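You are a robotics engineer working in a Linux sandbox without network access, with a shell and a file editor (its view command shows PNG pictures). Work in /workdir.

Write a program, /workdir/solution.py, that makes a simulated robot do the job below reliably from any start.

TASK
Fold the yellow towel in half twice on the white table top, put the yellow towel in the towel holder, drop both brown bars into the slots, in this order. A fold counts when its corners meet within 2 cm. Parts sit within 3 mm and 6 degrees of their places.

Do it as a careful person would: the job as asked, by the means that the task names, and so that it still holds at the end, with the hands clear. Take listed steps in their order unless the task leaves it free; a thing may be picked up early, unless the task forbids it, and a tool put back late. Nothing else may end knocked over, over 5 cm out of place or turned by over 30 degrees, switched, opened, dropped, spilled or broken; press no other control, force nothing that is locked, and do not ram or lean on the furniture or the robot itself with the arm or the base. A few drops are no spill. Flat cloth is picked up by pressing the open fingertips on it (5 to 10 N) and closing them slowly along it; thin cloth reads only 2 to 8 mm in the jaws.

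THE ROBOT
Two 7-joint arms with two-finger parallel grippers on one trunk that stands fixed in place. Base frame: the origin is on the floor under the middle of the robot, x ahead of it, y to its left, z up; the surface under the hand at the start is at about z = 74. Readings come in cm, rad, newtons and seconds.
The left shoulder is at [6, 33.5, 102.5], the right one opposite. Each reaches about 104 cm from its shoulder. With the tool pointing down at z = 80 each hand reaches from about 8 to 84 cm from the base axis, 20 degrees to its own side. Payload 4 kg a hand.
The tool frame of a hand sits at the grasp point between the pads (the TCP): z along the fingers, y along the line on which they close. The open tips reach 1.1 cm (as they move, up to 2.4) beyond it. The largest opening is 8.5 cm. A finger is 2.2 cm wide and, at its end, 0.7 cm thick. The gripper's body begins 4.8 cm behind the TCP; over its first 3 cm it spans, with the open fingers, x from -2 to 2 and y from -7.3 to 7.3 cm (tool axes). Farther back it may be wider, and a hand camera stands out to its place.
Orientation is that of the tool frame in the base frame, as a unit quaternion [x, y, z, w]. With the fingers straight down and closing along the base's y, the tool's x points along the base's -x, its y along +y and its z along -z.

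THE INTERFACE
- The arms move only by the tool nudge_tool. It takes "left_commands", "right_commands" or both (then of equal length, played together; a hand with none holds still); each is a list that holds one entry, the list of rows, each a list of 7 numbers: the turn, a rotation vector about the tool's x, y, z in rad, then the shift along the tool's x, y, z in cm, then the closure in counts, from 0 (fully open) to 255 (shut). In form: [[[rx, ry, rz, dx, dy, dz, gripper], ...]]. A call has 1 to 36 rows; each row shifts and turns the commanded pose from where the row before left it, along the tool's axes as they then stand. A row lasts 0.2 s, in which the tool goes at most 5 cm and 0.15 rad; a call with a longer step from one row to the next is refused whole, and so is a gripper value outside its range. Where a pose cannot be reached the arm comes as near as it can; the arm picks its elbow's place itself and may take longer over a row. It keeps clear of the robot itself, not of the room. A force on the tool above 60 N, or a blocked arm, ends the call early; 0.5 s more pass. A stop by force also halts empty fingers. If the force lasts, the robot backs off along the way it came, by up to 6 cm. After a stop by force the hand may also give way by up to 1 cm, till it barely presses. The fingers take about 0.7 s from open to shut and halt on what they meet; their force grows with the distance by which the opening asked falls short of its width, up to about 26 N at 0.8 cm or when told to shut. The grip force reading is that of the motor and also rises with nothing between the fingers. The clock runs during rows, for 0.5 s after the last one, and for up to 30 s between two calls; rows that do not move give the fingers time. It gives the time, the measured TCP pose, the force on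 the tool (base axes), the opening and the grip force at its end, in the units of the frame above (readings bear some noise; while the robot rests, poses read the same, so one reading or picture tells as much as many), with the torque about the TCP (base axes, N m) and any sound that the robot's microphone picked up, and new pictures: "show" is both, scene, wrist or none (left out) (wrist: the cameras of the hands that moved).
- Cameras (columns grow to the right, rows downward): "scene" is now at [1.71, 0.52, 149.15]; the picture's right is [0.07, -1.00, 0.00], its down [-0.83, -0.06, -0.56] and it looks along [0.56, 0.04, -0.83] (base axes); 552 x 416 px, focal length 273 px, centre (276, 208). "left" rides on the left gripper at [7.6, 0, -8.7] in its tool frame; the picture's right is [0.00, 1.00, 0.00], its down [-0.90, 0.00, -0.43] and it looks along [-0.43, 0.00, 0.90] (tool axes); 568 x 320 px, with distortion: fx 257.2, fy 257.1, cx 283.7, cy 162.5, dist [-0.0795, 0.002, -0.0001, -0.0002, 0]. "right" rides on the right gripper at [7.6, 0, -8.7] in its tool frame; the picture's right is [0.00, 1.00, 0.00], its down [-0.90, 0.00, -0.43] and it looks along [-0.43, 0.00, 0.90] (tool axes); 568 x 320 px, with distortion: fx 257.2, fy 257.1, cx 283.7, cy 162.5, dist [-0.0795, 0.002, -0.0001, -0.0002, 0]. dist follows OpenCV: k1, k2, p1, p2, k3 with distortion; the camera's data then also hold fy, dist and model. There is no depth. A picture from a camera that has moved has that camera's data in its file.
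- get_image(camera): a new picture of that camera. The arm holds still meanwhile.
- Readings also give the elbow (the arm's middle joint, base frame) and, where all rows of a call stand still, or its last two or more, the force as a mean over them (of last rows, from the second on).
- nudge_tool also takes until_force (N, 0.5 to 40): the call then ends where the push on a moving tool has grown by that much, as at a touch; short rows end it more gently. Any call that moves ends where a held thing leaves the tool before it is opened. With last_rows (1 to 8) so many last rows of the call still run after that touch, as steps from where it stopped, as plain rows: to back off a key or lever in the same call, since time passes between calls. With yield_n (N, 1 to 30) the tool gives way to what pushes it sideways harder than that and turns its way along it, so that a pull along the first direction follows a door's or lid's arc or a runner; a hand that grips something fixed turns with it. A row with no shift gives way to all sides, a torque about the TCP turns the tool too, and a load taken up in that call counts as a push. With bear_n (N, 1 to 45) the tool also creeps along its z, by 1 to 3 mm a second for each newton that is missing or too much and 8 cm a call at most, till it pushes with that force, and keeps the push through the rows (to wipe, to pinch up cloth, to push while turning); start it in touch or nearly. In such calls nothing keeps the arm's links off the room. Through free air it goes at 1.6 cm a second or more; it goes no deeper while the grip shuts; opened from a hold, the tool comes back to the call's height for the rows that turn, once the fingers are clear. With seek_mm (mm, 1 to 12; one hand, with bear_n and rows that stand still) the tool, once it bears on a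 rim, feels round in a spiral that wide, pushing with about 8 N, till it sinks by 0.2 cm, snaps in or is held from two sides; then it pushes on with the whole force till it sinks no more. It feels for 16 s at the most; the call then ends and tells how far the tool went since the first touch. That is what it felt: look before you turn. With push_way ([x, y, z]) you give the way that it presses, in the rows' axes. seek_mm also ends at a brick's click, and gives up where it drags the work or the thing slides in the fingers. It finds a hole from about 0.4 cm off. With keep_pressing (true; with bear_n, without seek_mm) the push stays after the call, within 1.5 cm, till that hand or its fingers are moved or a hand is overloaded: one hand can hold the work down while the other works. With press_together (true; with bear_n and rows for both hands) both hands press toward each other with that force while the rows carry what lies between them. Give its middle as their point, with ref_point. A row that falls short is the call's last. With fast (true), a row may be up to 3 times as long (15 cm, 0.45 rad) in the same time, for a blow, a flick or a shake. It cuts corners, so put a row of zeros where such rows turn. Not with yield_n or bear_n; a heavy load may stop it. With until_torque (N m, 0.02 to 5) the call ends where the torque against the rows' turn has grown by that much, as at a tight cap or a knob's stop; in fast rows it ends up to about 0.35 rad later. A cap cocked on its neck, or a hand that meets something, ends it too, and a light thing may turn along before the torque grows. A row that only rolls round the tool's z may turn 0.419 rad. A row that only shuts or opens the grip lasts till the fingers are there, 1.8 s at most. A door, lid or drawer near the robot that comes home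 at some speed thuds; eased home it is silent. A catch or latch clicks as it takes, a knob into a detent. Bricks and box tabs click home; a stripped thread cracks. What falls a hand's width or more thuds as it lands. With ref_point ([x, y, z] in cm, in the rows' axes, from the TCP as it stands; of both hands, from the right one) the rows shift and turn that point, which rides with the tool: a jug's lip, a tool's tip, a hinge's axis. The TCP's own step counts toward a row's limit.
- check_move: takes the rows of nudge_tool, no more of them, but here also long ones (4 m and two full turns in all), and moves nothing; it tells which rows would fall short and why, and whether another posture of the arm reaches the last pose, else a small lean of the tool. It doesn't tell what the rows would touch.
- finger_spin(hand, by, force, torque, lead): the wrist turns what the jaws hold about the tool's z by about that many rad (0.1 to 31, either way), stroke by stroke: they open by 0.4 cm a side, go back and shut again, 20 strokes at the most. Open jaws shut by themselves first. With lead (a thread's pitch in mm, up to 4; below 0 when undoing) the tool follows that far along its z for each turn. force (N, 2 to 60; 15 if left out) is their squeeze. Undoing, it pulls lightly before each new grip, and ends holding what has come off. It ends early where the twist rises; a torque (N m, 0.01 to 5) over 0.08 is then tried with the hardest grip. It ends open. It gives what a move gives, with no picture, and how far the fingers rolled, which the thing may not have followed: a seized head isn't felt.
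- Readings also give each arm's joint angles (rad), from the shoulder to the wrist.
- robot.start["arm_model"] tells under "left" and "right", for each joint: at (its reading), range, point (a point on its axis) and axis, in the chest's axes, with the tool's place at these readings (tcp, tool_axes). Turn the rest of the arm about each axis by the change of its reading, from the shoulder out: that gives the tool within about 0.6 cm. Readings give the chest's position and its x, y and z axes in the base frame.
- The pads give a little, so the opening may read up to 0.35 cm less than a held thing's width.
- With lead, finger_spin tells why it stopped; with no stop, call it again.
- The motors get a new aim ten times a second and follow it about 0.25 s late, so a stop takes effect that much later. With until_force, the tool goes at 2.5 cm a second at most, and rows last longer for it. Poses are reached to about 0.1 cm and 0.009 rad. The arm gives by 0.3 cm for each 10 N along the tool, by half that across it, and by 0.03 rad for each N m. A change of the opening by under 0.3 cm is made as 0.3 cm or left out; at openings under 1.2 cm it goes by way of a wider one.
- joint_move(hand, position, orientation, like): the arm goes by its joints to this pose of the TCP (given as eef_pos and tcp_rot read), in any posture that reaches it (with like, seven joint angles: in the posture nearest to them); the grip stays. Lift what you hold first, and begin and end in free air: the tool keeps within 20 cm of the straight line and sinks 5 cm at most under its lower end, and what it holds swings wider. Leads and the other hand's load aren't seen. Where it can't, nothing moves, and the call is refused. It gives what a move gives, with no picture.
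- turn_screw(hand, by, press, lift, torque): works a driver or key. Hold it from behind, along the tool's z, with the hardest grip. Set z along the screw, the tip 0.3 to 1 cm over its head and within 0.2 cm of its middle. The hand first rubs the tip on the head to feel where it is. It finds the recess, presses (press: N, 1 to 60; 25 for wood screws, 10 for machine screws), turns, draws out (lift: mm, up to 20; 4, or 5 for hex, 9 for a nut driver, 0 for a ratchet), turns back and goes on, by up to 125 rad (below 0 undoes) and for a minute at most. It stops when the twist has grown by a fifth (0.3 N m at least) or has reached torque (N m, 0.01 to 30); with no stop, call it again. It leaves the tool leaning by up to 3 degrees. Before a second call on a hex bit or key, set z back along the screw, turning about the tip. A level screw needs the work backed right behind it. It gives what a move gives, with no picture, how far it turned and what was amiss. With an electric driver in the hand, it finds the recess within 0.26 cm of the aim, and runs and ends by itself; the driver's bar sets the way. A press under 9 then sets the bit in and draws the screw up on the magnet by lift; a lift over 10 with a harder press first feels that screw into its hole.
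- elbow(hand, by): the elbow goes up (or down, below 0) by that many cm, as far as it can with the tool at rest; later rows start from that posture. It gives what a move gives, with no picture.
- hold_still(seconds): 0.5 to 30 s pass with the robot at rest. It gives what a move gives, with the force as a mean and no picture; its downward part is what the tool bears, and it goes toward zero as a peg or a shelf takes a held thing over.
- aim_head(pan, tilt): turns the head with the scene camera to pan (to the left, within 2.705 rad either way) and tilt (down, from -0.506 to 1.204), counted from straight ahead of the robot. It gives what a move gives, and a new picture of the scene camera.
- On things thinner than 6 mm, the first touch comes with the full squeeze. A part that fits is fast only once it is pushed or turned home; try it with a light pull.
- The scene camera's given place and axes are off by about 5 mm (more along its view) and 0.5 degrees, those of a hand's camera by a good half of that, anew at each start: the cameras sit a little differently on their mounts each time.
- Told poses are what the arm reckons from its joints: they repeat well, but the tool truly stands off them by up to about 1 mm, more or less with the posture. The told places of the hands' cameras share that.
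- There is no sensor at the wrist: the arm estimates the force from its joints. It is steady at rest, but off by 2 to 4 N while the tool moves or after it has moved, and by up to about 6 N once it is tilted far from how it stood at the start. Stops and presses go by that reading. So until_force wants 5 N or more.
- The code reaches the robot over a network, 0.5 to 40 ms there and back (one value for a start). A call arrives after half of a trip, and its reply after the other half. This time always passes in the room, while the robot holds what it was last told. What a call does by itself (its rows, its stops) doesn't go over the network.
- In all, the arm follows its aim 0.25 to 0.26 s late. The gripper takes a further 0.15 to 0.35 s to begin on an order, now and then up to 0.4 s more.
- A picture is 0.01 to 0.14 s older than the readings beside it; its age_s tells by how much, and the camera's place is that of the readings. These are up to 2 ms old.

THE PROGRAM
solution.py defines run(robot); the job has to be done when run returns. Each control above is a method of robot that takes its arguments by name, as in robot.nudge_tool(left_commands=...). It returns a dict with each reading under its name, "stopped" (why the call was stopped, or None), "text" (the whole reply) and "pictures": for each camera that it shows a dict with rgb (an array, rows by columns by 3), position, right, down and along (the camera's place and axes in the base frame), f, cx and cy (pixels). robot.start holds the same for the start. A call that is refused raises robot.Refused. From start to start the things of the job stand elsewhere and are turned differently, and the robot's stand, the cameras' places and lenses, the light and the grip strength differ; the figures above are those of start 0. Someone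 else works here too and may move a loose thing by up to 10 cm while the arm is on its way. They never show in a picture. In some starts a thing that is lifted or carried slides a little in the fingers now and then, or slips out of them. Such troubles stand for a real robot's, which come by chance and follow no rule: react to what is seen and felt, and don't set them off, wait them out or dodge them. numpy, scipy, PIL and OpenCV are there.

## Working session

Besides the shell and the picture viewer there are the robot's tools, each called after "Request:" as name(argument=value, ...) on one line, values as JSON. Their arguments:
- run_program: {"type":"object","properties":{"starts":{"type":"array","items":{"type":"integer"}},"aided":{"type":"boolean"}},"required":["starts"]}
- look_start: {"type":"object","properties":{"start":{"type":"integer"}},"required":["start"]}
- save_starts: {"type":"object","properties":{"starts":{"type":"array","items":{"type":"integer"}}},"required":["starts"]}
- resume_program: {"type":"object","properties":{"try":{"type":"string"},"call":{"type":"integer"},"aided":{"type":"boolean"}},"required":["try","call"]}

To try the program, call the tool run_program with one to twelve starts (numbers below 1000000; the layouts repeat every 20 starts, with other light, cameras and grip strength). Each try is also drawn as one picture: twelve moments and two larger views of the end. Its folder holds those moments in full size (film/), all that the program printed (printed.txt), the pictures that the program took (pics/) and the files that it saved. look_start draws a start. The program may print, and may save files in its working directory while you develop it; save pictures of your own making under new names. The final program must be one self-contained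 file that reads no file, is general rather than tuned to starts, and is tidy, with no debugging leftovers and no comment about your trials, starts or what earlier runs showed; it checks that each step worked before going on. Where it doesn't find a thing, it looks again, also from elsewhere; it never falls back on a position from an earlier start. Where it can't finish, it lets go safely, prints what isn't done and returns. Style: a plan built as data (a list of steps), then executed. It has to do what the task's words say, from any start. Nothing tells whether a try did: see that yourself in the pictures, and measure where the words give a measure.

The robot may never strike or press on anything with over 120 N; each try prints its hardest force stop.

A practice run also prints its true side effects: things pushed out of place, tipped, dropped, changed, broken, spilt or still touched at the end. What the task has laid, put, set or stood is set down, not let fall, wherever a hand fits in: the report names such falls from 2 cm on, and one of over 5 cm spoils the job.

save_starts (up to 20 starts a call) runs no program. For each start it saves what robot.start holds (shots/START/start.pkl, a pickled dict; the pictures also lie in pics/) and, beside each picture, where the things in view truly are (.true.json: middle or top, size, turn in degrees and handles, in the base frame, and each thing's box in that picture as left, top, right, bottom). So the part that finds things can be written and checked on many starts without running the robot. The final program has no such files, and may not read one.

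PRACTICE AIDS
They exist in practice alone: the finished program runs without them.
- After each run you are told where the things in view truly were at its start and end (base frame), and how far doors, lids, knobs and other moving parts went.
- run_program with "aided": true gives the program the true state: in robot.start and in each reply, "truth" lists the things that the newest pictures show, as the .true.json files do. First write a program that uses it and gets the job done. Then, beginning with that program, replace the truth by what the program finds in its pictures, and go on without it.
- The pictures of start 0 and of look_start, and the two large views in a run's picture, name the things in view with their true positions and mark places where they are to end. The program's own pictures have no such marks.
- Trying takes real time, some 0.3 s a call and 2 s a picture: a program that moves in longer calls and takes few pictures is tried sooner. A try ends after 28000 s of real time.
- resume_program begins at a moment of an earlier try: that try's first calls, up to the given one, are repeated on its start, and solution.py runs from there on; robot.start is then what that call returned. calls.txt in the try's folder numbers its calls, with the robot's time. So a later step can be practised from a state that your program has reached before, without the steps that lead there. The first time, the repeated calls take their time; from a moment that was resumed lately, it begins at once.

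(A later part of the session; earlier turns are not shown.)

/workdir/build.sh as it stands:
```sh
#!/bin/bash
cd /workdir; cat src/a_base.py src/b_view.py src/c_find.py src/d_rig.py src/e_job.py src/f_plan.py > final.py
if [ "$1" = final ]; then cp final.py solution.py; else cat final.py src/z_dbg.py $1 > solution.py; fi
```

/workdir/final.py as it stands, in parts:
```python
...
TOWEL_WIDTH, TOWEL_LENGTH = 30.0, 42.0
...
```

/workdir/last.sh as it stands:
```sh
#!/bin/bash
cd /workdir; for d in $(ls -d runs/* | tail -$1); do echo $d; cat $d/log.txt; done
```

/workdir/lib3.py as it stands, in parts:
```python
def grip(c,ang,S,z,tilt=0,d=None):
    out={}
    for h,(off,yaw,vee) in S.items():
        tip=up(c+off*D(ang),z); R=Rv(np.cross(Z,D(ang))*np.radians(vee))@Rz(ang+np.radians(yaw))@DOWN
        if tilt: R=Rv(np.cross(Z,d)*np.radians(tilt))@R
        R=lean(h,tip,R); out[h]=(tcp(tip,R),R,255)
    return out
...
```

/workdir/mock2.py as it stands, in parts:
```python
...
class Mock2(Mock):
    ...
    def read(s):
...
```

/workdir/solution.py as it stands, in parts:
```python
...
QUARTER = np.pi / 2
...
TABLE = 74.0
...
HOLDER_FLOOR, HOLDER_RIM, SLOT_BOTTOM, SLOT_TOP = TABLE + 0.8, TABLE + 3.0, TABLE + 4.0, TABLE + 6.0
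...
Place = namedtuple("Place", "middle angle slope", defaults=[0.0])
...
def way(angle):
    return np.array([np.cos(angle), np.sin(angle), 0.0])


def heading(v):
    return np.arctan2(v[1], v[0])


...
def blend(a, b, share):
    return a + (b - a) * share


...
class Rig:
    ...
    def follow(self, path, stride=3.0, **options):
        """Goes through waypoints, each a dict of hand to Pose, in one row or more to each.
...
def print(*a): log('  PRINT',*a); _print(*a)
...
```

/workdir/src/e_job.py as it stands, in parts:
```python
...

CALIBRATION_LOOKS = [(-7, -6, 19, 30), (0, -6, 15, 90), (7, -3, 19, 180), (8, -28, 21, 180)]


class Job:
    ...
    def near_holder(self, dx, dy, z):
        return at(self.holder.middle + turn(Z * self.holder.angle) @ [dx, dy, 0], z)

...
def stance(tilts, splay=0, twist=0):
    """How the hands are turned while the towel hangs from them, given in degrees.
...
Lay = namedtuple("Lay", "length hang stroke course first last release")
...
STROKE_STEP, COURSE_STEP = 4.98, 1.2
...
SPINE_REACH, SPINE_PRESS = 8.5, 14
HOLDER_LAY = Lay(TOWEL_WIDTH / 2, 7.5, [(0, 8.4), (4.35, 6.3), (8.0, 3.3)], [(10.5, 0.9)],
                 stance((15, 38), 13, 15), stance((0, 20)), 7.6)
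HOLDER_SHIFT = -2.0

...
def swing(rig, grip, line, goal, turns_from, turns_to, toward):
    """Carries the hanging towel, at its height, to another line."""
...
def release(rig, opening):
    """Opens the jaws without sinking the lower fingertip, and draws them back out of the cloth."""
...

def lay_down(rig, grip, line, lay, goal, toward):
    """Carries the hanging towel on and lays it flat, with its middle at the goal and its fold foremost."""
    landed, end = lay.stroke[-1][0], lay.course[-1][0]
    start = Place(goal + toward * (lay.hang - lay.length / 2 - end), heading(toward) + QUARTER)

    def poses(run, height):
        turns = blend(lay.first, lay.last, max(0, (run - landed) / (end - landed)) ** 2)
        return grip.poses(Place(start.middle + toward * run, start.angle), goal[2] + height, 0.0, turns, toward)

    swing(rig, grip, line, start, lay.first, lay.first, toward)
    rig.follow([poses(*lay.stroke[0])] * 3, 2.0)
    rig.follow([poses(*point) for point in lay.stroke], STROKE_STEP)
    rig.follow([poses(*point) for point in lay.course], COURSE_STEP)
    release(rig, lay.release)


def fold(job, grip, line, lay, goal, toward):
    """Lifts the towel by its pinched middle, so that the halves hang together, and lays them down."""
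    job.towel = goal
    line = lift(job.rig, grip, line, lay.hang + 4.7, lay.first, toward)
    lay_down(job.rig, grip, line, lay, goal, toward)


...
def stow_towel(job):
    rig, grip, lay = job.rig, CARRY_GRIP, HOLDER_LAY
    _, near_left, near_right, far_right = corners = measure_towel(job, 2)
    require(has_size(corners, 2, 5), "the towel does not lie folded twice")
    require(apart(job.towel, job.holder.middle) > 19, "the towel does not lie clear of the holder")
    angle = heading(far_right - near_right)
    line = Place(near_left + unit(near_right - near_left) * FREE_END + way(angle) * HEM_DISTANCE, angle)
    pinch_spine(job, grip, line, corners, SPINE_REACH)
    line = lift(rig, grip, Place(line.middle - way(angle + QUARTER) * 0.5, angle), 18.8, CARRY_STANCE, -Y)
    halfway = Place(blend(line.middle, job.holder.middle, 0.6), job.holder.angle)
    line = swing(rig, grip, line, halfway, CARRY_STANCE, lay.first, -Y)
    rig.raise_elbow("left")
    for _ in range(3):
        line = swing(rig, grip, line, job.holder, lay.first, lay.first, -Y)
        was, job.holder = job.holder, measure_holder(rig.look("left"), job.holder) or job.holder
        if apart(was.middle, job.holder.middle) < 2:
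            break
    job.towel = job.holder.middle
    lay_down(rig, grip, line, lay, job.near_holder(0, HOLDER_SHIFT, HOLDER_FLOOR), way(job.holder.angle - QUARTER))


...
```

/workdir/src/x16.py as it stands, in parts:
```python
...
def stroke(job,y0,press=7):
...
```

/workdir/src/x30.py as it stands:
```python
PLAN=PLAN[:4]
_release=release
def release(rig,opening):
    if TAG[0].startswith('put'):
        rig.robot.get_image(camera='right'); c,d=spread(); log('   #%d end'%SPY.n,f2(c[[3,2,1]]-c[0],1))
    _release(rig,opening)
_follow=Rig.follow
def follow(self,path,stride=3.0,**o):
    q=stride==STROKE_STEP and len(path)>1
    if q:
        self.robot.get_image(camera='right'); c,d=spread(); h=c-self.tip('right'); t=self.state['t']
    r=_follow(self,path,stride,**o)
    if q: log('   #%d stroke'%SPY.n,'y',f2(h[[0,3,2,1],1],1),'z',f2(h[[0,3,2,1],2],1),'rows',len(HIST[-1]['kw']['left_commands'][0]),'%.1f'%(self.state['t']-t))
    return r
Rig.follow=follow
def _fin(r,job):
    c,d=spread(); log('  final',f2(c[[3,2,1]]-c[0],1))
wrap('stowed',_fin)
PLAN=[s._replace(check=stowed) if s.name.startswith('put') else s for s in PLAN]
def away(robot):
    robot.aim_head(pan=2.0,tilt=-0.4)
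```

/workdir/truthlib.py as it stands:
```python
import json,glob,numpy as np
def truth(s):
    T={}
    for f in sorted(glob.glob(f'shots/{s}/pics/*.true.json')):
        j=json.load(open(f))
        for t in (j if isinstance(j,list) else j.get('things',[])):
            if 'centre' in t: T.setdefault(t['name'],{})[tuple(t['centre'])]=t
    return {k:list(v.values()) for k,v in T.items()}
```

View /workdir/v/a.png

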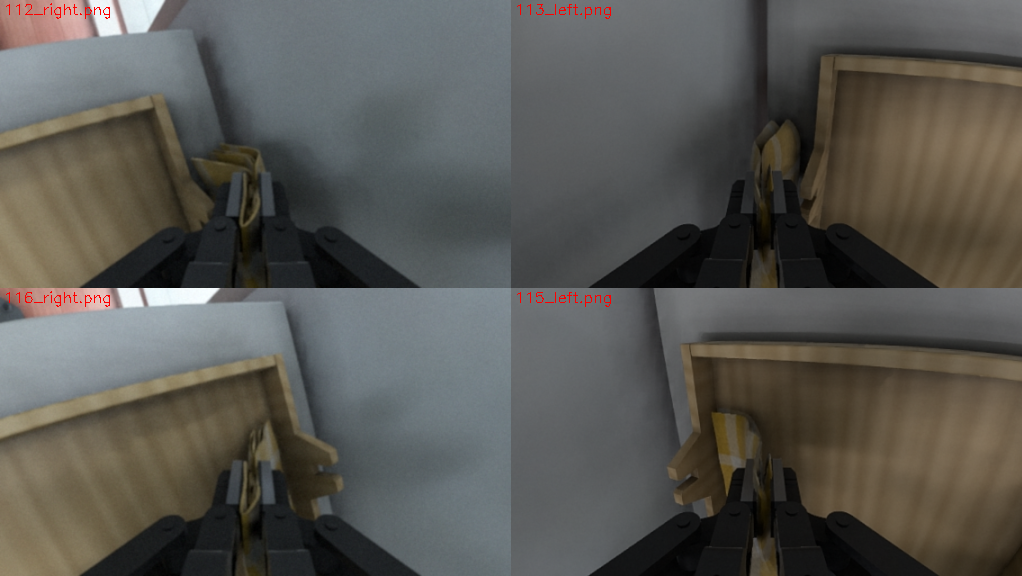

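Request:
resume_program(try="111_start238", call=81, aided=true)

```text
start 238: the program ran to its end; ended at 258 s after 65 calls; force stops 0; side effects: yellow towel is still touched; picture: runs/145_start238/film.png
truly, at the start (base frame, cm): yellow towel middle [38.2, 4.9, 74.1], its own corners [[54.9, 24.1, 74.1], [25.8, 27.1, 74.1], [21.5, -14.0, 74.1], [50.6, -17.4, 74.1]], 100% lying open; white table top top [53.5, -16.5, 74.0], turned 90.0 degrees; towel holder top [39.0, 40.5, 74.8], turned 90.0 degrees; holder bar middle [48.7, -23.0, 75.0], turned 176.0 degrees; holder bar middle [47.7, -30.1, 75.0], turned -177.0 degrees; towel holder middle [39.0, 40.5, 77.0], turned -90.0 degrees; teal mailer left inner wall middle [33.5, -38.8, 74.1], turned to 0.0 degrees (shut 90.0, open 0.0); teal mailer left lid wing middle [49.6, -46.6, 74.1], turned to 0.0 degrees (shut 90.0, open 0.0); teal mailer left back ear middle [41.4, -45.4, 74.1], turned to 0.0 degrees (shut 90.0, open 0.0); teal mailer left wall top middle [33.5, -41.8, 74.1], turned to 0.0 degrees (shut 90.0, open 0.0); teal mailer left outer wall middle [33.5, -44.7, 74.1], turned to -0.0 degrees (shut 90.0, open 0.0)
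truly, at the end (base frame, cm): yellow towel middle [38.8, 42.9, 82.2], its own corners [[28.1, 43.9, 78.2], [28.6, 43.0, 76.4], [28.8, 43.3, 76.4], [28.8, 44.2, 76.8]], 9% lying open; towel holder top [39.0, 40.5, 74.8], turned 90.0 degrees; towel holder middle [39.0, 40.5, 77.0], turned -90.0 degrees
truly, parts that move: teal mailer left inner wall turns from 90 (shut) to 0 (open) degrees: 0 at the start, 0 to 0 on the way, 0 at the end; teal mailer left lid wing turns from 90 (shut) to 0 (open) degrees: 0 at the start, 0 to 0 on the way, 0 at the end; teal mailer left back ear turns from 90 (shut) to 0 (open) degrees: 0 at the start, 0 to 0 on the way, 0 at the end; teal mailer left wall top turns from 90 (shut) to 0 (open) degrees: 0 at the start, 0 to 0 on the way, 0 at the end; teal mailer left outer wall turns from 90 (shut) to 0 (open) degrees: -0 at the start, -0 to -0 on the way, -0 at the end
```

Request:
resume_program(try="124_start241", call=91, aided=true)

```text
start 241: the program ran to its end; ended at 269 s after 65 calls; force stops 0; side effects: yellow towel is still touched; picture: runs/146_start241/film.png
truly, at the start (base frame, cm): yellow towel middle [43.3, -4.2, 74.1], its own corners [[56.6, 17.5, 74.1], [27.4, 15.6, 74.1], [30.0, -25.7, 74.1], [59.2, -24.1, 74.1]], 100% lying open; white table top top [53.5, -26.5, 74.0], turned 90.0 degrees; towel holder top [39.0, 30.5, 74.8], turned 90.0 degrees; holder bar middle [51.8, -33.0, 75.0], turned 176.0 degrees; holder bar middle [38.9, -39.4, 75.0], turned 176.0 degrees; towel holder middle [39.0, 30.5, 77.0], turned -90.0 degrees; teal mailer left inner wall middle [33.5, -48.8, 74.1], turned to 0.0 degrees (shut 90.0, open 0.0); teal mailer left wall top middle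 [33.5, -51.8, 74.1], turned to 0.0 degrees (shut 90.0, open 0.0); teal mailer left back ear middle [41.4, -55.4, 74.1], turned to 0.0 degrees (shut 90.0, open 0.0); teal mailer left lid wing middle [49.6, -56.6, 74.1], turned to 0.0 degrees (shut 90.0, open 0.0); teal mailer left outer wall middle [33.5, -54.7, 74.1], turned to -0.0 degrees (shut 90.0, open 0.0); teal mailer left front ear middle [25.6, -55.4, 74.1], turned to -0.0 degrees (shut 90.0, open 0.0)
truly, at the end (base frame, cm): yellow towel middle [39.0, 32.8, 82.1], its own corners [[28.5, 34.2, 77.2], [29.3, 32.0, 75.8], [28.9, 33.7, 76.4], [28.8, 34.3, 76.7]], 8% lying open; towel holder top [39.0, 30.5, 74.8], turned 90.0 degrees; towel holder middle [39.0, 30.5, 77.0], turned -90.0 degrees
truly, parts that move: teal mailer left inner wall turns from 90 (shut) to 0 (open) degrees: 0 at the start, 0 to 0 on the way, 0 at the end; teal mailer left wall top turns from 90 (shut) to 0 (open) degrees: 0 at the start, 0 to 0 on the way, 0 at the end; teal mailer left back ear turns from 90 (shut) to 0 (open) degrees: 0 at the start, 0 to 0 on the way, 0 at the end; teal mailer left lid wing turns from 90 (shut) to 0 (open) degrees: 0 at the start, 0 to 0 on the way, 0 at the end; teal mailer left outer wall turns from 90 (shut) to 0 (open) degrees: -0 at the start, -0 to -0 on the way, -0 at the end; teal mailer left front ear turns from 90 (shut) to 0 (open) degrees: -0 at the start, -0 to -0 on the way, -0 at the end
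```

```bash
cd /workdir; ./last.sh 2
```

```text
runs/145_start238
111_238:81
wipeS   hang y [0.8,0.4,0.1] z [-5.3,-6.9] end [-10.8,4.0] [[1.0,1.2],[1.0,1.0],[0.7,0.2]] H [-0.0,-0.1] M 1.6 
now     hang y [1.8,0.6,-0.2] z [-4.2,-7.1] end [-10.8,3.7] [[1.0,1.6],[1.0,1.1],[0.9,0.6]] H [-0.0,-0.1] M 1.9 ***
wipeQ   hang y [2.0,0.8,0.5] z [-4.3,-7.1] end [-10.8,3.7] [[1.1,1.6],[1.0,1.4],[0.9,0.6]] H [-0.0,-0.1] M 1.9 ***
wipeM   hang y [1.2,0.7,0.4] z [-5.2,-7.1] end [-10.9,3.8] [[1.1,1.6],[1.0,1.3],[0.9,0.7]] H [-0.0,-0.1] M 1.9 ***
wipeS   hang y [1.3,0.8,0.4] z [-5.3,-7.2] end [-10.9,3.8] [[1.1,1.6],[1.0,1.3],[0.9,0.7]] H [-0.0,-0.1] M 1.9 ***
now     hang y [1.8,0.6,0.1] z [-4.5,-7.2] end [-10.9,3.6] [[1.2,1.8],[1.1,1.4],[1.1,0.8]] H [-0.0,-0.1] M 2.2 ***
wipeQ   hang y [1.4,0.7,0.4] z [-5.3,-7.2] end [-10.8,3.8] [[1.1,1.7],[0.9,1.4],[0.9,0.7]] H [-0.0,-0.1] M 2.0 ***
wipeM   hang y [1.4,0.6,0.3] z [-5.3,-7.2] end [-10.8,3.8] [[1.1,1.6],[1.0,1.3],[0.9,0.7]] H [-0.0,-0.1] M 1.9 ***
runs/146_start241
124_241:91
wipeS   hang y [1.4,0.8,-1.1] z [-6.1,-7.6] end [-10.0,5.6] [[0.3,0.0],[0.5,-0.1],[0.5,-0.1]] H [0.1,-0.1] M 0.8 
now     hang y [1.4,0.9,-0.4] z [-6.2,-7.7] end [-9.9,5.6] [[0.2,0.0],[0.4,-0.1],[0.4,-0.1]] H [0.1,-0.1] M 0.7 
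wipeQ   hang y [1.6,1.1,-0.9] z [-6.2,-7.6] end [-10.0,5.4] [[0.2,0.0],[0.4,0.0],[0.4,0.0]] H [0.1,-0.1] M 0.8 
wipeM   hang y [1.5,1.1,-0.3] z [-6.2,-7.7] end [-10.0,5.6] [[0.2,0.0],[0.4,-0.1],[0.5,0.0]] H [0.1,-0.1] M 0.9 
wipeS   hang y [1.4,1.0,-0.6] z [-6.2,-7.7] end [-10.0,5.7] [[0.3,0.0],[0.4,0.0],[0.5,0.0]] H [0.1,-0.1] M 0.9 
now     hang y [1.3,0.8,-0.7] z [-6.3,-7.8] end [-10.0,5.6] [[0.3,-0.1],[0.4,-0.1],[0.5,0.0]] H [0.1,-0.1] M 0.9 
wipeQ   hang y [1.5,1.0,-0.3] z [-6.3,-7.8] end [-10.1,5.3] [[0.2,0.1],[0.4,0.1],[0.5,0.1]] H [0.1,-0.1] M 0.9 
wipeM   hang y [1.7,1.2,0.1] z [-6.3,-7.9] end [-10.0,5.5] [[0.2,0.1],[0.3,0.1],[0.5,0.1]] H [0.1,-0.1] M 0.9 
```

```bash
cd /workdir; cp src/e_job.py src/e_job_v4.py; python3 - <<'E'
s=open('src/e_job.py').read()
def rep(a,b):
    global s
    assert s.count(a)==1,a
    s=s.replace(a,b)
rep('''HOLDER_LAY = Lay(TOWEL_WIDTH / 2, 7.5, [(0, 8.4), (4.35, 6.3), (8.0, 3.3)], [(10.5, 0.9)],
                 stance((15, 38), 13, 15), stance((0, 20)), 7.6)
''','''# The hem starts beyond the holder's wall, whose rim wipes all its plies backward.
HOLDER_LAY = Lay(TOWEL_WIDTH / 2, 7.5, [(0, 7.2)], [(2.6, 6.7), (5.2, 5.6), (8.4, 3.8), (12.7, 3.2), (15.2, 0.9)],
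                 stance((25, 38), 13, 15), stance((0, 20)), 7.6)
''')
rep('''    swing(rig, grip, line, start, lay.first, lay.first, toward)
''','''    swing(rig, grip, line, start._replace(middle=start.middle + toward * lay.stroke[0][0]), lay.first, lay.first, toward)
''')
open('src/e_job.py','w').write(s)
E
grep -n "30.5" src/e_job.py; cat mock2.py | head -50
```

```text
82:    job.bench = at(place.middle + [np.clip(50 - place.middle[0], -1.5, 7), -30.5, 0], TABLE)
"""kinematic mock with a flat-colour renderer"""
import pickle,sys,copy,numpy as np,cv2
from scipy.spatial.transform import Rotation as Rot
from mock import Mock
from truthlib import truth
from camlib import project
Z=np.array([0,0,1.])
def D(a): return np.array([np.cos(a),np.sin(a),0])
def box(c,a,sx,sy,z0,z1):
    u,v=D(a)*sx/2,D(a+np.pi/2)*sy/2; c=np.array([c[0],c[1],0]); q=[c+u+v,c-u+v,c-u-v,c+u-v]
    return [[p+Z*z1 for p in q]]+[[q[i]+Z*z0,q[i-1]+Z*z0,q[i-1]+Z*z1,q[i]+Z*z1] for i in range(4)]
class Mock2(Mock):
    def __init__(s,n):
        T=truth(n); s.H=[np.array(T['towel holder'][0]['centre']),0.]; s.tw=np.array(T['yellow towel'][0]['own_corners']); s.folds=0
        s.bars=[[np.array(b['centre']),np.radians(b['yaw'])] for b in T['holder bar']]; s.held={}; s.cloth=False; s.hooks=[]; s.calls=0
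        super().__init__(n); s.cams=pickle.load(open(f'/workdir/shots/{n}/start.pkl','rb'))['pictures']; s.low=99
    def tip(s,h): p,R,_=s.A[h].fk(s.q[h]); return p+2.4*R[:,2],R
    def read(s):
        s.calls+=1
        for f in s.hooks: f(s)
        r=super().read(); r['pictures']={}
        for h in s.A:
            t,R=s.tip(h)
            if h in s.held:
                k,o,da=s.held[h]; s.bars[k]=[t+R@o,np.arctan2(R[1,0],R[0,0])+da]
                if s.g[h]>2: del s.held[h]
            elif s.g[h]<1:
                for k,(c,a) in enumerate(s.bars):
                    l=R.T@(c-t)
                    if abs(l[0])<11 and abs(l[1])<1.2 and abs(l[2])<1.3: l[1]=0; s.held[h]=(k,l,0)
            if h in s.held: r[h+'_finger_gap']=1.7
        tl,tr=s.tip('left')[0],s.tip('right')[0]
        if max(s.g.values())<1 and not s.held and tl[2]<77: s.cloth=True
        if s.cloth and min(s.g.values())>1.5:
            s.cloth=False; s.folds+=1; u=(tl-tr)*[1,1,0]; u/=np.linalg.norm(u); d=np.cross(u,Z); m=(tl+tr)/2
            hang,L,W=[(19.1,21,29.5),(13.1,15,21),(7.3,15,21)][min(s.folds,3)-1]; c=m-d*(hang-L/2); c[2]=74.2+0.8*(s.folds>2)
            s.tw=np.array([c+a*u*W/2+b*d*L/2 for a,b in((1,1),(1,-1),(-1,-1),(-1,1))])
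        for h in s.A:
            if h not in s.held and s.g[h]<1: r[h+'_finger_gap']=0.5*s.cloth
        r['truth']=[dict(name='yellow towel',centre=s.tw.mean(0).tolist(),corners=s.tw.tolist(),own_corners=s.tw.tolist(),top_z=0),dict(name='towel holder',centre=s.H[0].tolist(),yaw=np.degrees(s.H[1]))]+[dict(name='holder bar',centre=c.tolist(),yaw=round(np.degrees(a),1),tilt=0) for c,a in s.bars]
        return r
    def get_image(s,camera):
        r=s.read(); c={k:(np.array(v,float) if k in('position','right','down','along') else v) for k,v in s.cams[camera].items()}
        if camera!='scene':
            p,R,_=s.A[camera].fk(s.q[camera]); c.update(position=p+R@[7.6,0,-8.7],right=R@[0,1,0],down=R@[-.9028,0,-.43],along=R@[-.43,0,.9028])
        im=np.full(c['rgb'].shape,170,np.uint8); H,a=s.H; F=[(f,(150,127,94)) for f in box(H,a,30.6,23.6,74,74.8)]
        if not s.cloth: F.append((list(s.tw),(188,154,55)))
        G=[]
        for k in(1,-1):
            G+=box(H+D(a)*14.9*k,a,.8,23.6,74,77)+box(H+D(a+np.pi/2)*11.4*k,a,30.6,.8,74,77)
```

```bash
cd /workdir; python3 - <<'E'
s=open('src/e_job.py').read()
def rep(a,b):
    global s
    assert s.count(a)==1,a
    s=s.replace(a,b)
i=s.index('def lay_down('); j=s.index('def fold(job')
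s=s[:i]+'''def lay_down(rig, grip, line, lay, goal, toward, first_run=0.0):
    """Carries the hanging towel on and lays it flat, with its middle at the goal and its fold foremost."""
    landed, end = lay.stroke[-1][0], lay.course[-1][0]

    def place(run):
        return Place(goal + toward * (lay.hang - lay.length / 2 - end + max(run, first_run)), heading(toward) + QUARTER)

    def poses(run, height):
        turns = blend(lay.first, lay.last, max(0, (run - landed) / (end - landed)) ** 2)
        return grip.poses(place(run), goal[2] + height, 0.0, turns, toward)

    swing(rig, grip, line, place(0), lay.first, lay.first, toward)
    rig.follow([poses(*lay.stroke[0])] * 3, 2.0)
    rig.follow([poses(*point) for point in lay.stroke], STROKE_STEP)
    rig.follow([poses(*point) for point in lay.course], COURSE_STEP)
    release(rig, lay.release)


'''+s[j:]
rep('-1.5, 7), -30.5, 0], TABLE)','-1.5, 7), -BENCH_DISTANCE, 0], TABLE)')
rep('''(8, -28, 21, 180)]
''','''(8, -28, 21, 180)]
BENCH_DISTANCE = 30.5       # from the holder
''')
rep('''    lay_down(rig, grip, line, lay, job.near_holder(0, HOLDER_SHIFT, HOLDER_FLOOR), way(job.holder.angle - QUARTER))
''','''    toward_wall = job.holder.middle[1] - job.bench[1] - BENCH_DISTANCE      # how far the holder has been moved
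    lay_down(rig, grip, line, lay, job.near_holder(0, HOLDER_SHIFT, HOLDER_FLOOR), way(job.holder.angle - QUARTER),
             first_run=np.clip(toward_wall - 1, 0, 4.5))
''')
open('src/e_job.py','w').write(s)
E
./build.sh final; awk 'length>120' solution.py; time python3 mock2.py 0 3 7 2 9 2>&1 | tail -12; python3 - <<'E'
from truthlib import truth
print([(n,truth(n)['towel holder'][0].get('centre',truth(n)['towel holder'][0].get('top'))[:2]) for n in range(20)])
E
```

```text
Done.
0 [59.  35.5] t 279 calls 213 [[6.03, -0.05, 2.39], [-5.99, -0.03, 2.39]] fold_twice[c11 ey0 l4:0.3 t25] stow_towel[c12 ey4 l6:0.3 t55]
Done.
3 [54.  40.5] t 279 calls 213 [[6.0, -0.01, 2.39], [-6.01, -0.03, 2.39]] stow_towel[c13 ey2 l6:0.5 t57]
Done.
7 [54.  25.5] t 279 calls 213 [[6.01, -0.02, 2.39], [-6.0, -0.04, 2.39]] stow_towel[c13 ey9 l6:0.3 t43]
Done.
2 [39.  35.5] t 278 calls 213 [[6.02, -0.02, 2.39], [-6.0, -0.08, 2.39]] stow_towel[c13 ey5 l4:0.5 t43] slot_bar[c21 ey-0 l4:0.1 t7]
Done.
9 [44.  30.5] t 278 calls 213 [[6.01, -0.05, 2.39], [-6.0, 0.01, 2.39]] stow_towel[c13 ey7 l6:0.5 t43]
[(0, [59.0, 35.5]), (1, [39.0, 30.5]), (2, [39.0, 35.5]), (3, [54.0, 40.5]), (4, [44.0, 30.5]), (5, [49.0, 40.5]), (6, [49.0, 35.5]), (7, [54.0, 25.5]), (8, [44.0, 30.5]), (9, [44.0, 30.5]), (10, [49.0, 25.5]), (11, [54.0, 35.5]), (12, [54.0, 40.5]), (13, [49.0, 30.5]), (14, [49.0, 35.5]), (15, [49.0, 40.5]), (16, [44.0, 35.5]), (17, [44.0, 35.5]), (18, [39.0, 40.5]), (19, [54.0, 30.5])]
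real	0m36.635s
user	0m36.140s
sys	0m0.811s
```

```bash
cd /workdir; sed -i 's/    q=stride==STROKE_STEP and len(path)>1/    q=stride==STROKE_STEP and (len(path)>1 or TAG[0].startswith("put"))/' src/x30.py; ./build.sh src/x30.py
```

```text
(no output)
```

Request:
run_program(starts=[280,283,287,290,291,292,284,298,295,299,281,293], aided=true)

```text
start 280: the program ran to its end; ended at 201 s after 105 calls; force stops 0; side effects: none; picture: runs/147_start280/film.png
truly, at the start (base frame, cm): yellow towel middle [60.0, -1.5, 74.1], its own corners [[74.7, 19.3, 74.1], [45.4, 19.3, 74.1], [45.3, -22.1, 74.1], [74.6, -22.4, 74.1]], 99% lying open; white table top top [73.5, -21.5, 74.0], turned 90.0 degrees; towel holder top [59.0, 35.5, 74.8], turned 90.0 degrees; holder bar middle [58.5, -27.9, 75.0], turned -179.0 degrees; holder bar middle [60.3, -37.8, 75.0], turned 179.0 degrees; towel holder middle [59.0, 35.5, 77.0], turned -90.0 degrees; teal mailer left inner wall middle [53.5, -43.8, 74.1], turned to 0.0 degrees (shut 90.0, open 0.0); teal mailer left wall top middle [53.5, -46.8, 74.1], turned to 0.0 degrees (shut 90.0, open 0.0); teal mailer left outer wall middle [53.5, -49.7, 74.1], turned to -0.0 degrees (shut 90.0, open 0.0); teal mailer left front ear middle [45.6, -50.4, 74.1], turned to -0.0 degrees (shut 90.0, open 0.0); teal mailer left back ear middle [61.4, -50.4, 74.1], turned to 0.0 degrees (shut 90.0, open 0.0)
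truly, at the end (base frame, cm): yellow towel middle [59.4, 35.2, 75.7], its own corners [[49.0, 41.1, 75.5], [49.5, 41.2, 74.9], [49.4, 41.3, 75.1], [49.5, 41.3, 75.3]], 22% lying open; towel holder top [59.0, 35.5, 74.8], turned 90.0 degrees; towel holder middle [59.0, 35.5, 77.0], turned -90.0 degrees; teal mailer front wall middle [45.5, -61.0, 74.1], turned to 0.0 degrees (shut 90.0, open 0.0); teal mailer left front ear middle [45.6, -50.4, 74.1], turned to -0.0 degrees (shut 90.0, open 0.0); teal mailer right front ear middle [45.6, -71.6, 74.1], turned to -0.0 degrees (shut 90.0, open 0.0); teal mailer middle [53.5, -61.0, 74.1], turned -90.0 degrees; teal mailer left outer wall middle [53.5, -49.7, 74.1], turned to -0.0 degrees (shut 90.0, open 0.0); teal mailer left wall top middle [53.5, -46.8, 74.1], turned to 0.0 degrees (shut 90.0, open 0.0); teal mailer left inner wall middle [53.5, -43.8, 74.1], turned to 0.0 degrees (shut 90.0, open 0.0); teal mailer right outer wall middle [53.5, -72.3, 74.1], turned to -0.0 degrees (shut 90.0, open 0.0); teal mailer right wall top middle [53.5, -75.2, 74.1], turned to 0.0 degrees (shut 90.0, open 0.0); teal mailer back wall middle [61.6, -61.0, 74.1], turned to -0.0 degrees (shut 90.0, open 0.0); teal mailer left back ear middle [61.4, -50.4, 74.1], turned to 0.0 degrees (shut 90.0, open 0.0); teal mailer right inner wall middle [53.5, -78.2, 74.1], turned to 0.0 degrees (shut 90.0, open 0.0); teal mailer right back ear middle [61.4, -71.6, 74.1], turned to 0.0 degrees (shut 90.0, open 0.0)
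truly, parts that move: teal mailer left inner wall turns from 90 (shut) to 0 (open) degrees: 0 at the start, 0 to 0 on the way, 0 at the end; teal mailer left wall top turns from 90 (shut) to 0 (open) degrees: 0 at the start, 0 to 0 on the way, 0 at the end; teal mailer left outer wall turns from 90 (shut) to 0 (open) degrees: -0 at the start, -0 to -0 on the way, -0 at the end; teal mailer left front ear turns from 90 (shut) to 0 (open) degrees: -0 at the start, -0 to -0 on the way, -0 at the end; teal mailer left back ear turns from 90 (shut) to 0 (open) degrees: 0 at the start, 0 to 0 on the way, 0 at the end; teal mailer front wall turns from 90 (shut) to 0 (open) degrees: 0 at the start, 0 to 0 on the way, 0 at the end; teal mailer right front ear turns from 90 (shut) to 0 (open) degrees: -0 at the start, -0 to -0 on the way, -0 at the end; teal mailer right outer wall turns from 90 (shut) to 0 (open) degrees: -0 at the start, -0 to -0 on the way, -0 at the end
Done.

start 283: the program ran to its end; ended at 205 s after 105 calls; force stops 0; side effects: none; picture: runs/147_start283/film.png
truly, at the start (base frame, cm): yellow towel middle [60.8, 4.1, 74.1], its own corners [[71.4, 27.3, 74.1], [42.6, 21.9, 74.1], [50.2, -18.8, 74.1], [79.0, -13.7, 74.1]], 100% lying open; white table top top [68.5, -16.5, 74.0], turned 90.0 degrees; towel holder top [54.0, 40.5, 74.8], turned 90.0 degrees; holder bar middle [55.6, -23.9, 75.0], turned 179.0 degrees; holder bar middle [51.8, -32.0, 75.0], turned 176.0 degrees; towel holder middle [54.0, 40.5, 77.0], turned -90.0 degrees; teal mailer left inner wall middle [48.5, -38.8, 74.1], turned to 0.0 degrees (shut 90.0, open 0.0); teal mailer left wall top middle [48.5, -41.7, 74.1], turned to 0.0 degrees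 (shut 90.0, open 0.0); teal mailer left outer wall middle [48.5, -44.7, 74.1], turned to -0.0 degrees (shut 90.0, open 0.0); teal mailer left front ear middle [40.6, -45.4, 74.1], turned to -0.0 degrees (shut 90.0, open 0.0)
truly, at the end (base frame, cm): yellow towel middle [54.6, 39.9, 75.5], its own corners [[44.3, 46.0, 75.4], [44.2, 45.9, 74.9], [44.5, 45.8, 75.1], [44.6, 45.9, 75.2]], 22% lying open; towel holder top [54.0, 40.5, 74.8], turned 90.0 degrees; towel holder middle [54.0, 40.5, 77.0], turned -90.0 degrees; teal mailer front wall middle [40.5, -56.0, 74.1], turned to 0.0 degrees (shut 90.0, open 0.0); teal mailer right front ear middle [40.6, -66.6, 74.1], turned to -0.0 degrees (shut 90.0, open 0.0); teal mailer middle [48.5, -56.0, 74.1], turned -90.0 degrees; teal mailer left front ear middle [40.6, -45.4, 74.1], turned to -0.0 degrees (shut 90.0, open 0.0); teal mailer right outer wall middle [48.5, -67.2, 74.1], turned to -0.0 degrees (shut 90.0, open 0.0); teal mailer right wall top middle [48.5, -70.2, 74.1], turned to 0.0 degrees (shut 90.0, open 0.0); teal mailer left outer wall middle [48.5, -44.7, 74.1], turned to -0.0 degrees (shut 90.0, open 0.0); teal mailer right inner wall middle [48.5, -73.1, 74.1], turned to 0.0 degrees (shut 90.0, open 0.0); teal mailer back wall middle [56.6, -56.0, 74.1], turned to -0.0 degrees (shut 90.0, open 0.0); teal mailer right back ear middle [56.4, -66.6, 74.1], turned to 0.0 degrees (shut 90.0, open 0.0); teal mailer left back ear middle [56.4, -45.4, 74.1], turned to 0.0 degrees (shut 90.0, open 0.0); teal mailer lid middle [64.5, -56.0, 74.1], turned to -0.0 degrees (shut 90.0, open 0.0); teal mailer right lid wing middle [64.6, -65.3, 74.1], turned to 0.0 degrees (shut 90.0, open 0.0)
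truly, parts that move: teal mailer left inner wall turns from 90 (shut) to 0 (open) degrees: 0 at the start, 0 to 0 on the way, 0 at the end; teal mailer left wall top turns from 90 (shut) to 0 (open) degrees: 0 at the start, 0 to 0 on the way, 0 at the end; teal mailer left outer wall turns from 90 (shut) to 0 (open) degrees: -0 at the start, -0 to -0 on the way, -0 at the end; teal mailer left front ear turns from 90 (shut) to 0 (open) degrees: -0 at the start, -0 to -0 on the way, -0 at the end; teal mailer front wall turns from 90 (shut) to 0 (open) degrees: 0 at the start, 0 to 0 on the way, 0 at the end; teal mailer right front ear turns from 90 (shut) to 0 (open) degrees: -0 at the start, -0 to -0 on the way, -0 at the end; teal mailer right outer wall turns from 90 (shut) to 0 (open) degrees: -0 at the start, -0 to -0 on the way, -0 at the end; teal mailer right wall top turns from 90 (shut) to 0 (open) degrees: 0 at the start, 0 to 0 on the way, 0 at the end
Done.

start 287: the program ran to its end; ended at 196 s after 105 calls; force stops 0; side effects: none; picture: runs/147_start287/film.png
truly, at the start (base frame, cm): yellow towel middle [53.7, -10.5, 74.1], its own corners [[68.9, 9.9, 74.1], [39.7, 10.7, 74.1], [38.4, -30.7, 74.1], [67.7, -31.8, 74.1]], 100% lying open; white table top top [68.5, -31.5, 74.0], turned 90.0 degrees; towel holder top [54.0, 25.5, 74.8], turned 90.0 degrees; holder bar middle [57.7, -40.4, 75.0], turned -177.0 degrees; holder bar middle [55.8, -47.4, 75.0], turned -11.0 degrees; towel holder middle [54.0, 25.5, 77.0], turned -90.0 degrees; teal mailer left inner wall middle [48.5, -53.8, 74.1], turned to 0.0 degrees (shut 90.0, open 0.0); teal mailer left wall top middle [48.5, -56.7, 74.1], turned to 0.0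 degrees (shut 90.0, open 0.0); teal mailer left outer wall middle [48.5, -59.7, 74.1], turned to -0.0 degrees (shut 90.0, open 0.0); teal mailer left front ear middle [40.6, -60.4, 74.1], turned to -0.0 degrees (shut 90.0, open 0.0); teal mailer left back ear middle [56.4, -60.4, 74.1], turned to 0.0 degrees (shut 90.0, open 0.0)
truly, at the end (base frame, cm): yellow towel middle [54.2, 24.3, 75.3], its own corners [[44.0, 31.3, 75.4], [44.5, 31.3, 74.9], [44.4, 31.0, 75.1], [44.3, 31.2, 75.2]], 25% lying open; towel holder top [54.0, 25.5, 74.8], turned 90.0 degrees; holder bar middle [55.8, -47.4, 75.0], turned -11.0 degrees; towel holder middle [54.0, 25.5, 77.0], turned -90.0 degrees; teal mailer left front ear middle [40.6, -60.4, 74.1], turned to -0.0 degrees (shut 90.0, open 0.0); teal mailer left wall top middle [48.5, -56.7, 74.1], turned to 0.0 degrees (shut 90.0, open 0.0); teal mailer left outer wall middle [48.5, -59.7, 74.1], turned to -0.0 degrees (shut 90.0, open 0.0); teal mailer left inner wall middle [48.5, -53.8, 74.1], turned to 0.0 degrees (shut 90.0, open 0.0); teal mailer front wall middle [40.5, -71.0, 74.1], turned to 0.0 degrees (shut 90.0, open 0.0); teal mailer middle [48.5, -71.0, 74.1], turned -90.0 degrees; teal mailer left back ear middle [56.4, -60.4, 74.1], turned to 0.0 degrees (shut 90.0, open 0.0); teal mailer right front ear middle [40.6, -81.6, 74.1], turned to -0.0 degrees (shut 90.0, open 0.0); teal mailer back wall middle [56.6, -71.0, 74.1], turned to -0.0 degrees (shut 90.0, open 0.0); teal mailer right outer wall middle [48.5, -82.2, 74.1], turned to -0.0 degrees (shut 90.0, open 0.0); teal mailer left lid wing middle [64.6, -61.6, 74.1], turned to 0.0 degrees (shut 90.0, open 0.0); teal mailer right wall top middle [48.5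, -85.2, 74.1], turned to 0.0 degrees (shut 90.0, open 0.0)
truly, parts that move: teal mailer left inner wall turns from 90 (shut) to 0 (open) degrees: 0 at the start, 0 to 0 on the way, 0 at the end; teal mailer left wall top turns from 90 (shut) to 0 (open) degrees: 0 at the start, 0 to 0 on the way, 0 at the end; teal mailer left outer wall turns from 90 (shut) to 0 (open) degrees: -0 at the start, -0 to -0 on the way, -0 at the end; teal mailer left front ear turns from 90 (shut) to 0 (open) degrees: -0 at the start, -0 to -0 on the way, -0 at the end; teal mailer left back ear turns from 90 (shut) to 0 (open) degrees: 0 at the start, 0 to 0 on the way, 0 at the end; teal mailer front wall turns from 90 (shut) to 0 (open) degrees: 0 at the start, 0 to 0 on the way, 0 at the end; teal mailer right front ear turns from 90 (shut) to 0 (open) degrees: -0 at the start, -0 to -0 on the way, -0 at the end; teal mailer back wall turns from 90 (shut) to 0 (open) degrees: -0 at the start, -0 to -0 on the way, -0 at the end
Done.

start 290: the program ran to its end; ended at 199 s after 105 calls; force stops 0; side effects: none; picture: runs/147_start290/film.png
truly, at the start (base frame, cm): yellow towel middle [49.3, -10.2, 74.1], its own corners [[62.6, 11.5, 74.1], [33.4, 9.6, 74.1], [36.0, -31.7, 74.1], [65.3, -30.1, 74.1]], 100% lying open; white table top top [63.5, -31.5, 74.0], turned 90.0 degrees; towel holder top [49.0, 25.5, 74.8], turned 90.0 degrees; holder bar middle [46.4, -37.8, 75.0], turned -172.0 degrees; holder bar middle [46.1, -45.5, 75.0], turned -175.0 degrees; towel holder middle [49.0, 25.5, 77.0], turned -90.0 degrees; teal mailer left inner wall middle [43.5, -53.8, 74.1], turned to 0.0 degrees (shut 90.0, open 0.0); teal mailer left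 wall top middle [43.5, -56.7, 74.1], turned to 0.0 degrees (shut 90.0, open 0.0); teal mailer left outer wall middle [43.5, -59.7, 74.1], turned to -0.0 degrees (shut 90.0, open 0.0); teal mailer left back ear middle [51.4, -60.4, 74.1], turned to 0.0 degrees (shut 90.0, open 0.0)
truly, at the end (base frame, cm): yellow towel middle [49.0, 25.2, 75.7], its own corners [[38.7, 31.2, 75.4], [38.7, 31.0, 74.9], [39.1, 30.9, 75.1], [39.0, 31.1, 75.2]], 21% lying open; towel holder top [49.0, 25.5, 74.8], turned 90.0 degrees; holder bar middle [46.1, -45.5, 75.0], turned -175.0 degrees; towel holder middle [49.0, 25.5, 77.0], turned -90.0 degrees; teal mailer left front ear middle [35.6, -60.4, 74.1], turned to -0.0 degrees (shut 90.0, open 0.0); teal mailer left wall top middle [43.5, -56.7, 74.1], turned to 0.0 degrees (shut 90.0, open 0.0); teal mailer left outer wall middle [43.5, -59.7, 74.1], turned to -0.0 degrees (shut 90.0, open 0.0); teal mailer left inner wall middle [43.5, -53.8, 74.1], turned to 0.0 degrees (shut 90.0, open 0.0); teal mailer front wall middle [35.5, -71.0, 74.1], turned to 0.0 degrees (shut 90.0, open 0.0); teal mailer middle [43.5, -71.0, 74.1], turned -90.0 degrees; teal mailer left back ear middle [51.4, -60.4, 74.1], turned to 0.0 degrees (shut 90.0, open 0.0); teal mailer back wall middle [51.6, -71.0, 74.1], turned to -0.0 degrees (shut 90.0, open 0.0); teal mailer right front ear middle [35.6, -81.6, 74.1], turned to -0.0 degrees (shut 90.0, open 0.0); teal mailer left lid wing middle [59.6, -61.6, 74.1], turned to 0.0 degrees (shut 90.0, open 0.0); teal mailer right outer wall middle [43.5, -82.2, 74.1], turned to -0.0 degrees (shut 90.0, open 0.0); teal mailer lid middle [59.5, -71.0, 74.1], turned to -0.0 degrees (shut 90.0, open 0.0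)
truly, parts that move: teal mailer left inner wall turns from 90 (shut) to 0 (open) degrees: 0 at the start, 0 to 0 on the way, 0 at the end; teal mailer left wall top turns from 90 (shut) to 0 (open) degrees: 0 at the start, 0 to 0 on the way, 0 at the end; teal mailer left outer wall turns from 90 (shut) to 0 (open) degrees: -0 at the start, -0 to -0 on the way, -0 at the end; teal mailer left back ear turns from 90 (shut) to 0 (open) degrees: 0 at the start, 0 to 0 on the way, 0 at the end; teal mailer left front ear turns from 90 (shut) to 0 (open) degrees: -0 at the start, -0 to -0 on the way, -0 at the end; teal mailer front wall turns from 90 (shut) to 0 (open) degrees: 0 at the start, 0 to 0 on the way, 0 at the end; teal mailer back wall turns from 90 (shut) to 0 (open) degrees: -0 at the start, -0 to -0 on the way, -0 at the end; teal mailer right front ear turns from 90 (shut) to 0 (open) degrees: -0 at the start, -0 to -0 on the way, -0 at the end
Done.

start 291: the program ran to its end; ended at 212 s after 105 calls; force stops 0; side effects: none; picture: runs/147_start291/film.png
truly, at the start (base frame, cm): yellow towel middle [55.0, -1.5, 74.1], its own corners [[69.6, 19.3, 74.1], [40.4, 19.3, 74.1], [40.4, -22.1, 74.1], [69.7, -22.4, 74.1]], 99% lying open; white table top top [68.5, -21.5, 74.0], turned 90.0 degrees; towel holder top [54.0, 35.5, 74.8], turned 90.0 degrees; holder bar middle [62.4, -27.2, 75.0], turned -172.0 degrees; holder bar middle [55.7, -37.3, 75.0], turned -10.0 degrees; towel holder middle [54.0, 35.5, 77.0], turned -90.0 degrees; teal mailer left inner wall middle [48.5, -43.8, 74.1], turned to 0.0 degrees (shut 90.0, open 0.0); teal mailer left wall top middle [48.5, -46.7, 74.1], turned to 0.0 degrees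 (shut 90.0, open 0.0); teal mailer left outer wall middle [48.5, -49.7, 74.1], turned to -0.0 degrees (shut 90.0, open 0.0); teal mailer left front ear middle [40.6, -50.4, 74.1], turned to -0.0 degrees (shut 90.0, open 0.0); teal mailer left back ear middle [56.4, -50.4, 74.1], turned to 0.0 degrees (shut 90.0, open 0.0); teal mailer left lid wing middle [64.6, -51.6, 74.1], turned to 0.0 degrees (shut 90.0, open 0.0)
truly, at the end (base frame, cm): yellow towel middle [54.0, 34.4, 75.4], its own corners [[43.8, 41.2, 75.4], [44.0, 41.0, 74.9], [44.2, 41.1, 75.1], [43.9, 41.1, 75.2]], 25% lying open; towel holder top [54.0, 35.5, 74.8], turned 90.0 degrees; towel holder middle [54.0, 35.5, 77.0], turned -90.0 degrees; teal mailer front wall middle [40.5, -61.0, 74.1], turned to 0.0 degrees (shut 90.0, open 0.0); teal mailer left front ear middle [40.6, -50.4, 74.1], turned to -0.0 degrees (shut 90.0, open 0.0); teal mailer middle [48.5, -61.0, 74.1], turned -90.0 degrees; teal mailer right front ear middle [40.6, -71.6, 74.1], turned to -0.0 degrees (shut 90.0, open 0.0); teal mailer left outer wall middle [48.5, -49.7, 74.1], turned to -0.0 degrees (shut 90.0, open 0.0); teal mailer left wall top middle [48.5, -46.7, 74.1], turned to 0.0 degrees (shut 90.0, open 0.0); teal mailer left inner wall middle [48.5, -43.8, 74.1], turned to 0.0 degrees (shut 90.0, open 0.0); teal mailer right outer wall middle [48.5, -72.2, 74.1], turned to -0.0 degrees (shut 90.0, open 0.0); teal mailer back wall middle [56.6, -61.0, 74.1], turned to -0.0 degrees (shut 90.0, open 0.0); teal mailer right wall top middle [48.5, -75.2, 74.1], turned to 0.0 degrees (shut 90.0, open 0.0); teal mailer left back ear middle [56.4, -50.4, 74.1], turned to 0.0 degrees (shut 90.0, open 0.0); teal mailer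 right inner wall middle [48.5, -78.1, 74.1], turned to 0.0 degrees (shut 90.0, open 0.0); teal mailer right back ear middle [56.4, -71.6, 74.1], turned to 0.0 degrees (shut 90.0, open 0.0)
truly, parts that move: teal mailer left inner wall turns from 90 (shut) to 0 (open) degrees: 0 at the start, 0 to 0 on the way, 0 at the end; teal mailer left wall top turns from 90 (shut) to 0 (open) degrees: 0 at the start, 0 to 0 on the way, 0 at the end; teal mailer left outer wall turns from 90 (shut) to 0 (open) degrees: -0 at the start, -0 to -0 on the way, -0 at the end; teal mailer left front ear turns from 90 (shut) to 0 (open) degrees: -0 at the start, -0 to -0 on the way, -0 at the end; teal mailer left back ear turns from 90 (shut) to 0 (open) degrees: 0 at the start, 0 to 0 on the way, 0 at the end; teal mailer left lid wing turns from 90 (shut) to 0 (open) degrees: 0 at the start, 0 to 0 on the way, 0 at the end; teal mailer front wall turns from 90 (shut) to 0 (open) degrees: 0 at the start, 0 to 0 on the way, 0 at the end; teal mailer right front ear turns from 90 (shut) to 0 (open) degrees: -0 at the start, -0 to -0 on the way, -0 at the end
Done.

start 292: the program ran to its end; ended at 162 s after 92 calls; force stops 0; side effects: none; picture: runs/147_start292/film.png
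truly, at the start (base frame, cm): yellow towel middle [55.0, 3.5, 74.1], its own corners [[69.7, 24.3, 74.1], [40.4, 24.3, 74.1], [40.3, -17.1, 74.1], [69.6, -17.4, 74.1]], 99% lying open; white table top top [68.5, -16.5, 74.0], turned 90.0 degrees; towel holder top [54.0, 40.5, 74.8], turned 90.0 degrees; holder bar middle [62.2, -23.7, 75.0], turned 174.0 degrees; holder bar middle [50.9, -30.8, 75.0], turned 169.0 degrees; towel holder middle [54.0, 40.5, 77.0], turned -90.0 degrees; teal mailer left inner wall middle [48.5, -38.8, 74.1], turned to 0.0 degrees (shut 90.0, open 0.0)
truly, at the end (base frame, cm): yellow towel middle [55.2, 12.7, 74.7], its own corners [[42.2, 18.1, 74.3], [42.5, 18.0, 74.1], [56.0, 13.7, 74.1], [56.8, 25.7, 74.1]], 34% lying open; white table top top [68.5, -16.5, 74.0], turned 90.0 degrees; towel holder top [54.0, 40.5, 74.8], turned 90.0 degrees; holder bar middle [62.2, -23.7, 75.0], turned 174.0 degrees; holder bar middle [50.9, -30.8, 75.0], turned 169.0 degrees; teal mailer front wall middle [40.5, -56.0, 74.1], turned to 0.0 degrees (shut 90.0, open 0.0); teal mailer right front ear middle [40.6, -66.6, 74.1], turned to -0.0 degrees (shut 90.0, open 0.0); teal mailer middle [48.5, -56.0, 74.1], turned -90.0 degrees; teal mailer left front ear middle [40.6, -45.4, 74.1], turned to -0.0 degrees (shut 90.0, open 0.0); teal mailer right outer wall middle [48.5, -67.3, 74.1], turned to -0.0 degrees (shut 90.0, open 0.0); teal mailer right wall top middle [48.5, -70.2, 74.1], turned to 0.0 degrees (shut 90.0, open 0.0); teal mailer left outer wall middle [48.5, -44.7, 74.1], turned to -0.0 degrees (shut 90.0, open 0.0); teal mailer right inner wall middle [48.5, -73.2, 74.1], turned to 0.0 degrees (shut 90.0, open 0.0); teal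 mailer back wall middle [56.6, -56.0, 74.1], turned to -0.0 degrees (shut 90.0, open 0.0); teal mailer right back ear middle [56.4, -66.6, 74.1], turned to 0.0 degrees (shut 90.0, open 0.0); teal mailer left inner wall middle [48.5, -38.8, 74.1], turned to 0.0 degrees (shut 90.0, open 0.0)
truly, parts that move: teal mailer left inner wall turns from 90 (shut) to 0 (open) degrees: 0 at the start, 0 to 0 on the way, 0 at the end; teal mailer front wall turns from 90 (shut) to 0 (open) degrees: 0 at the start, 0 to 0 on the way, 0 at the end; teal mailer right front ear turns from 90 (shut) to 0 (open) degrees: -0 at the start, -0 to -0 on the way, -0 at the end; teal mailer left front ear turns from 90 (shut) to 0 (open) degrees: -0 at the start, -0 to -0 on the way, -0 at the end; teal mailer right outer wall turns from 90 (shut) to 0 (open) degrees: -0 at the start, -0 to -0 on the way, -0 at the end; teal mailer right wall top turns from 90 (shut) to 0 (open) degrees: 0 at the start, 0 to 0 on the way, 0 at the end; teal mailer left outer wall turns from 90 (shut) to 0 (open) degrees: -0 at the start, -0 to -0 on the way, -0 at the end; teal mailer right inner wall turns from 90 (shut) to 0 (open) degrees: 0 at the start, 0 to 0 on the way, 0 at the end
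fold the towel in half again: the towel does not lie folded once
fold the towel in half again: the towel does not lie folded once
Not done: fold the towel in half again

start 284: the program ran to its end; ended at 204 s after 105 calls; force stops 0; side effects: none; picture: runs/147_start284/film.png
truly, at the start (base frame, cm): yellow towel middle [45.0, -6.5, 74.1], its own corners [[59.7, 14.3, 74.1], [30.4, 14.3, 74.1], [30.3, -27.1, 74.1], [59.6, -27.4, 74.1]], 99% lying open; white table top top [58.5, -26.5, 74.0], turned 90.0 degrees; towel holder top [44.0, 30.5, 74.8], turned 90.0 degrees; holder bar middle [41.3, -28.9, 75.0], turned 180.0 degrees; holder bar middle [40.6, -39.3, 75.0], turned 151.0 degrees; towel holder middle [44.0, 30.5, 77.0], turned -90.0 degrees; teal mailer left inner wall middle [38.5, -48.8, 74.1], turned to 0.0 degrees (shut 90.0, open 0.0); teal mailer left wall top middle [38.5, -51.8, 74.1], turned to 0.0 degrees (shut 90.0, open 0.0)
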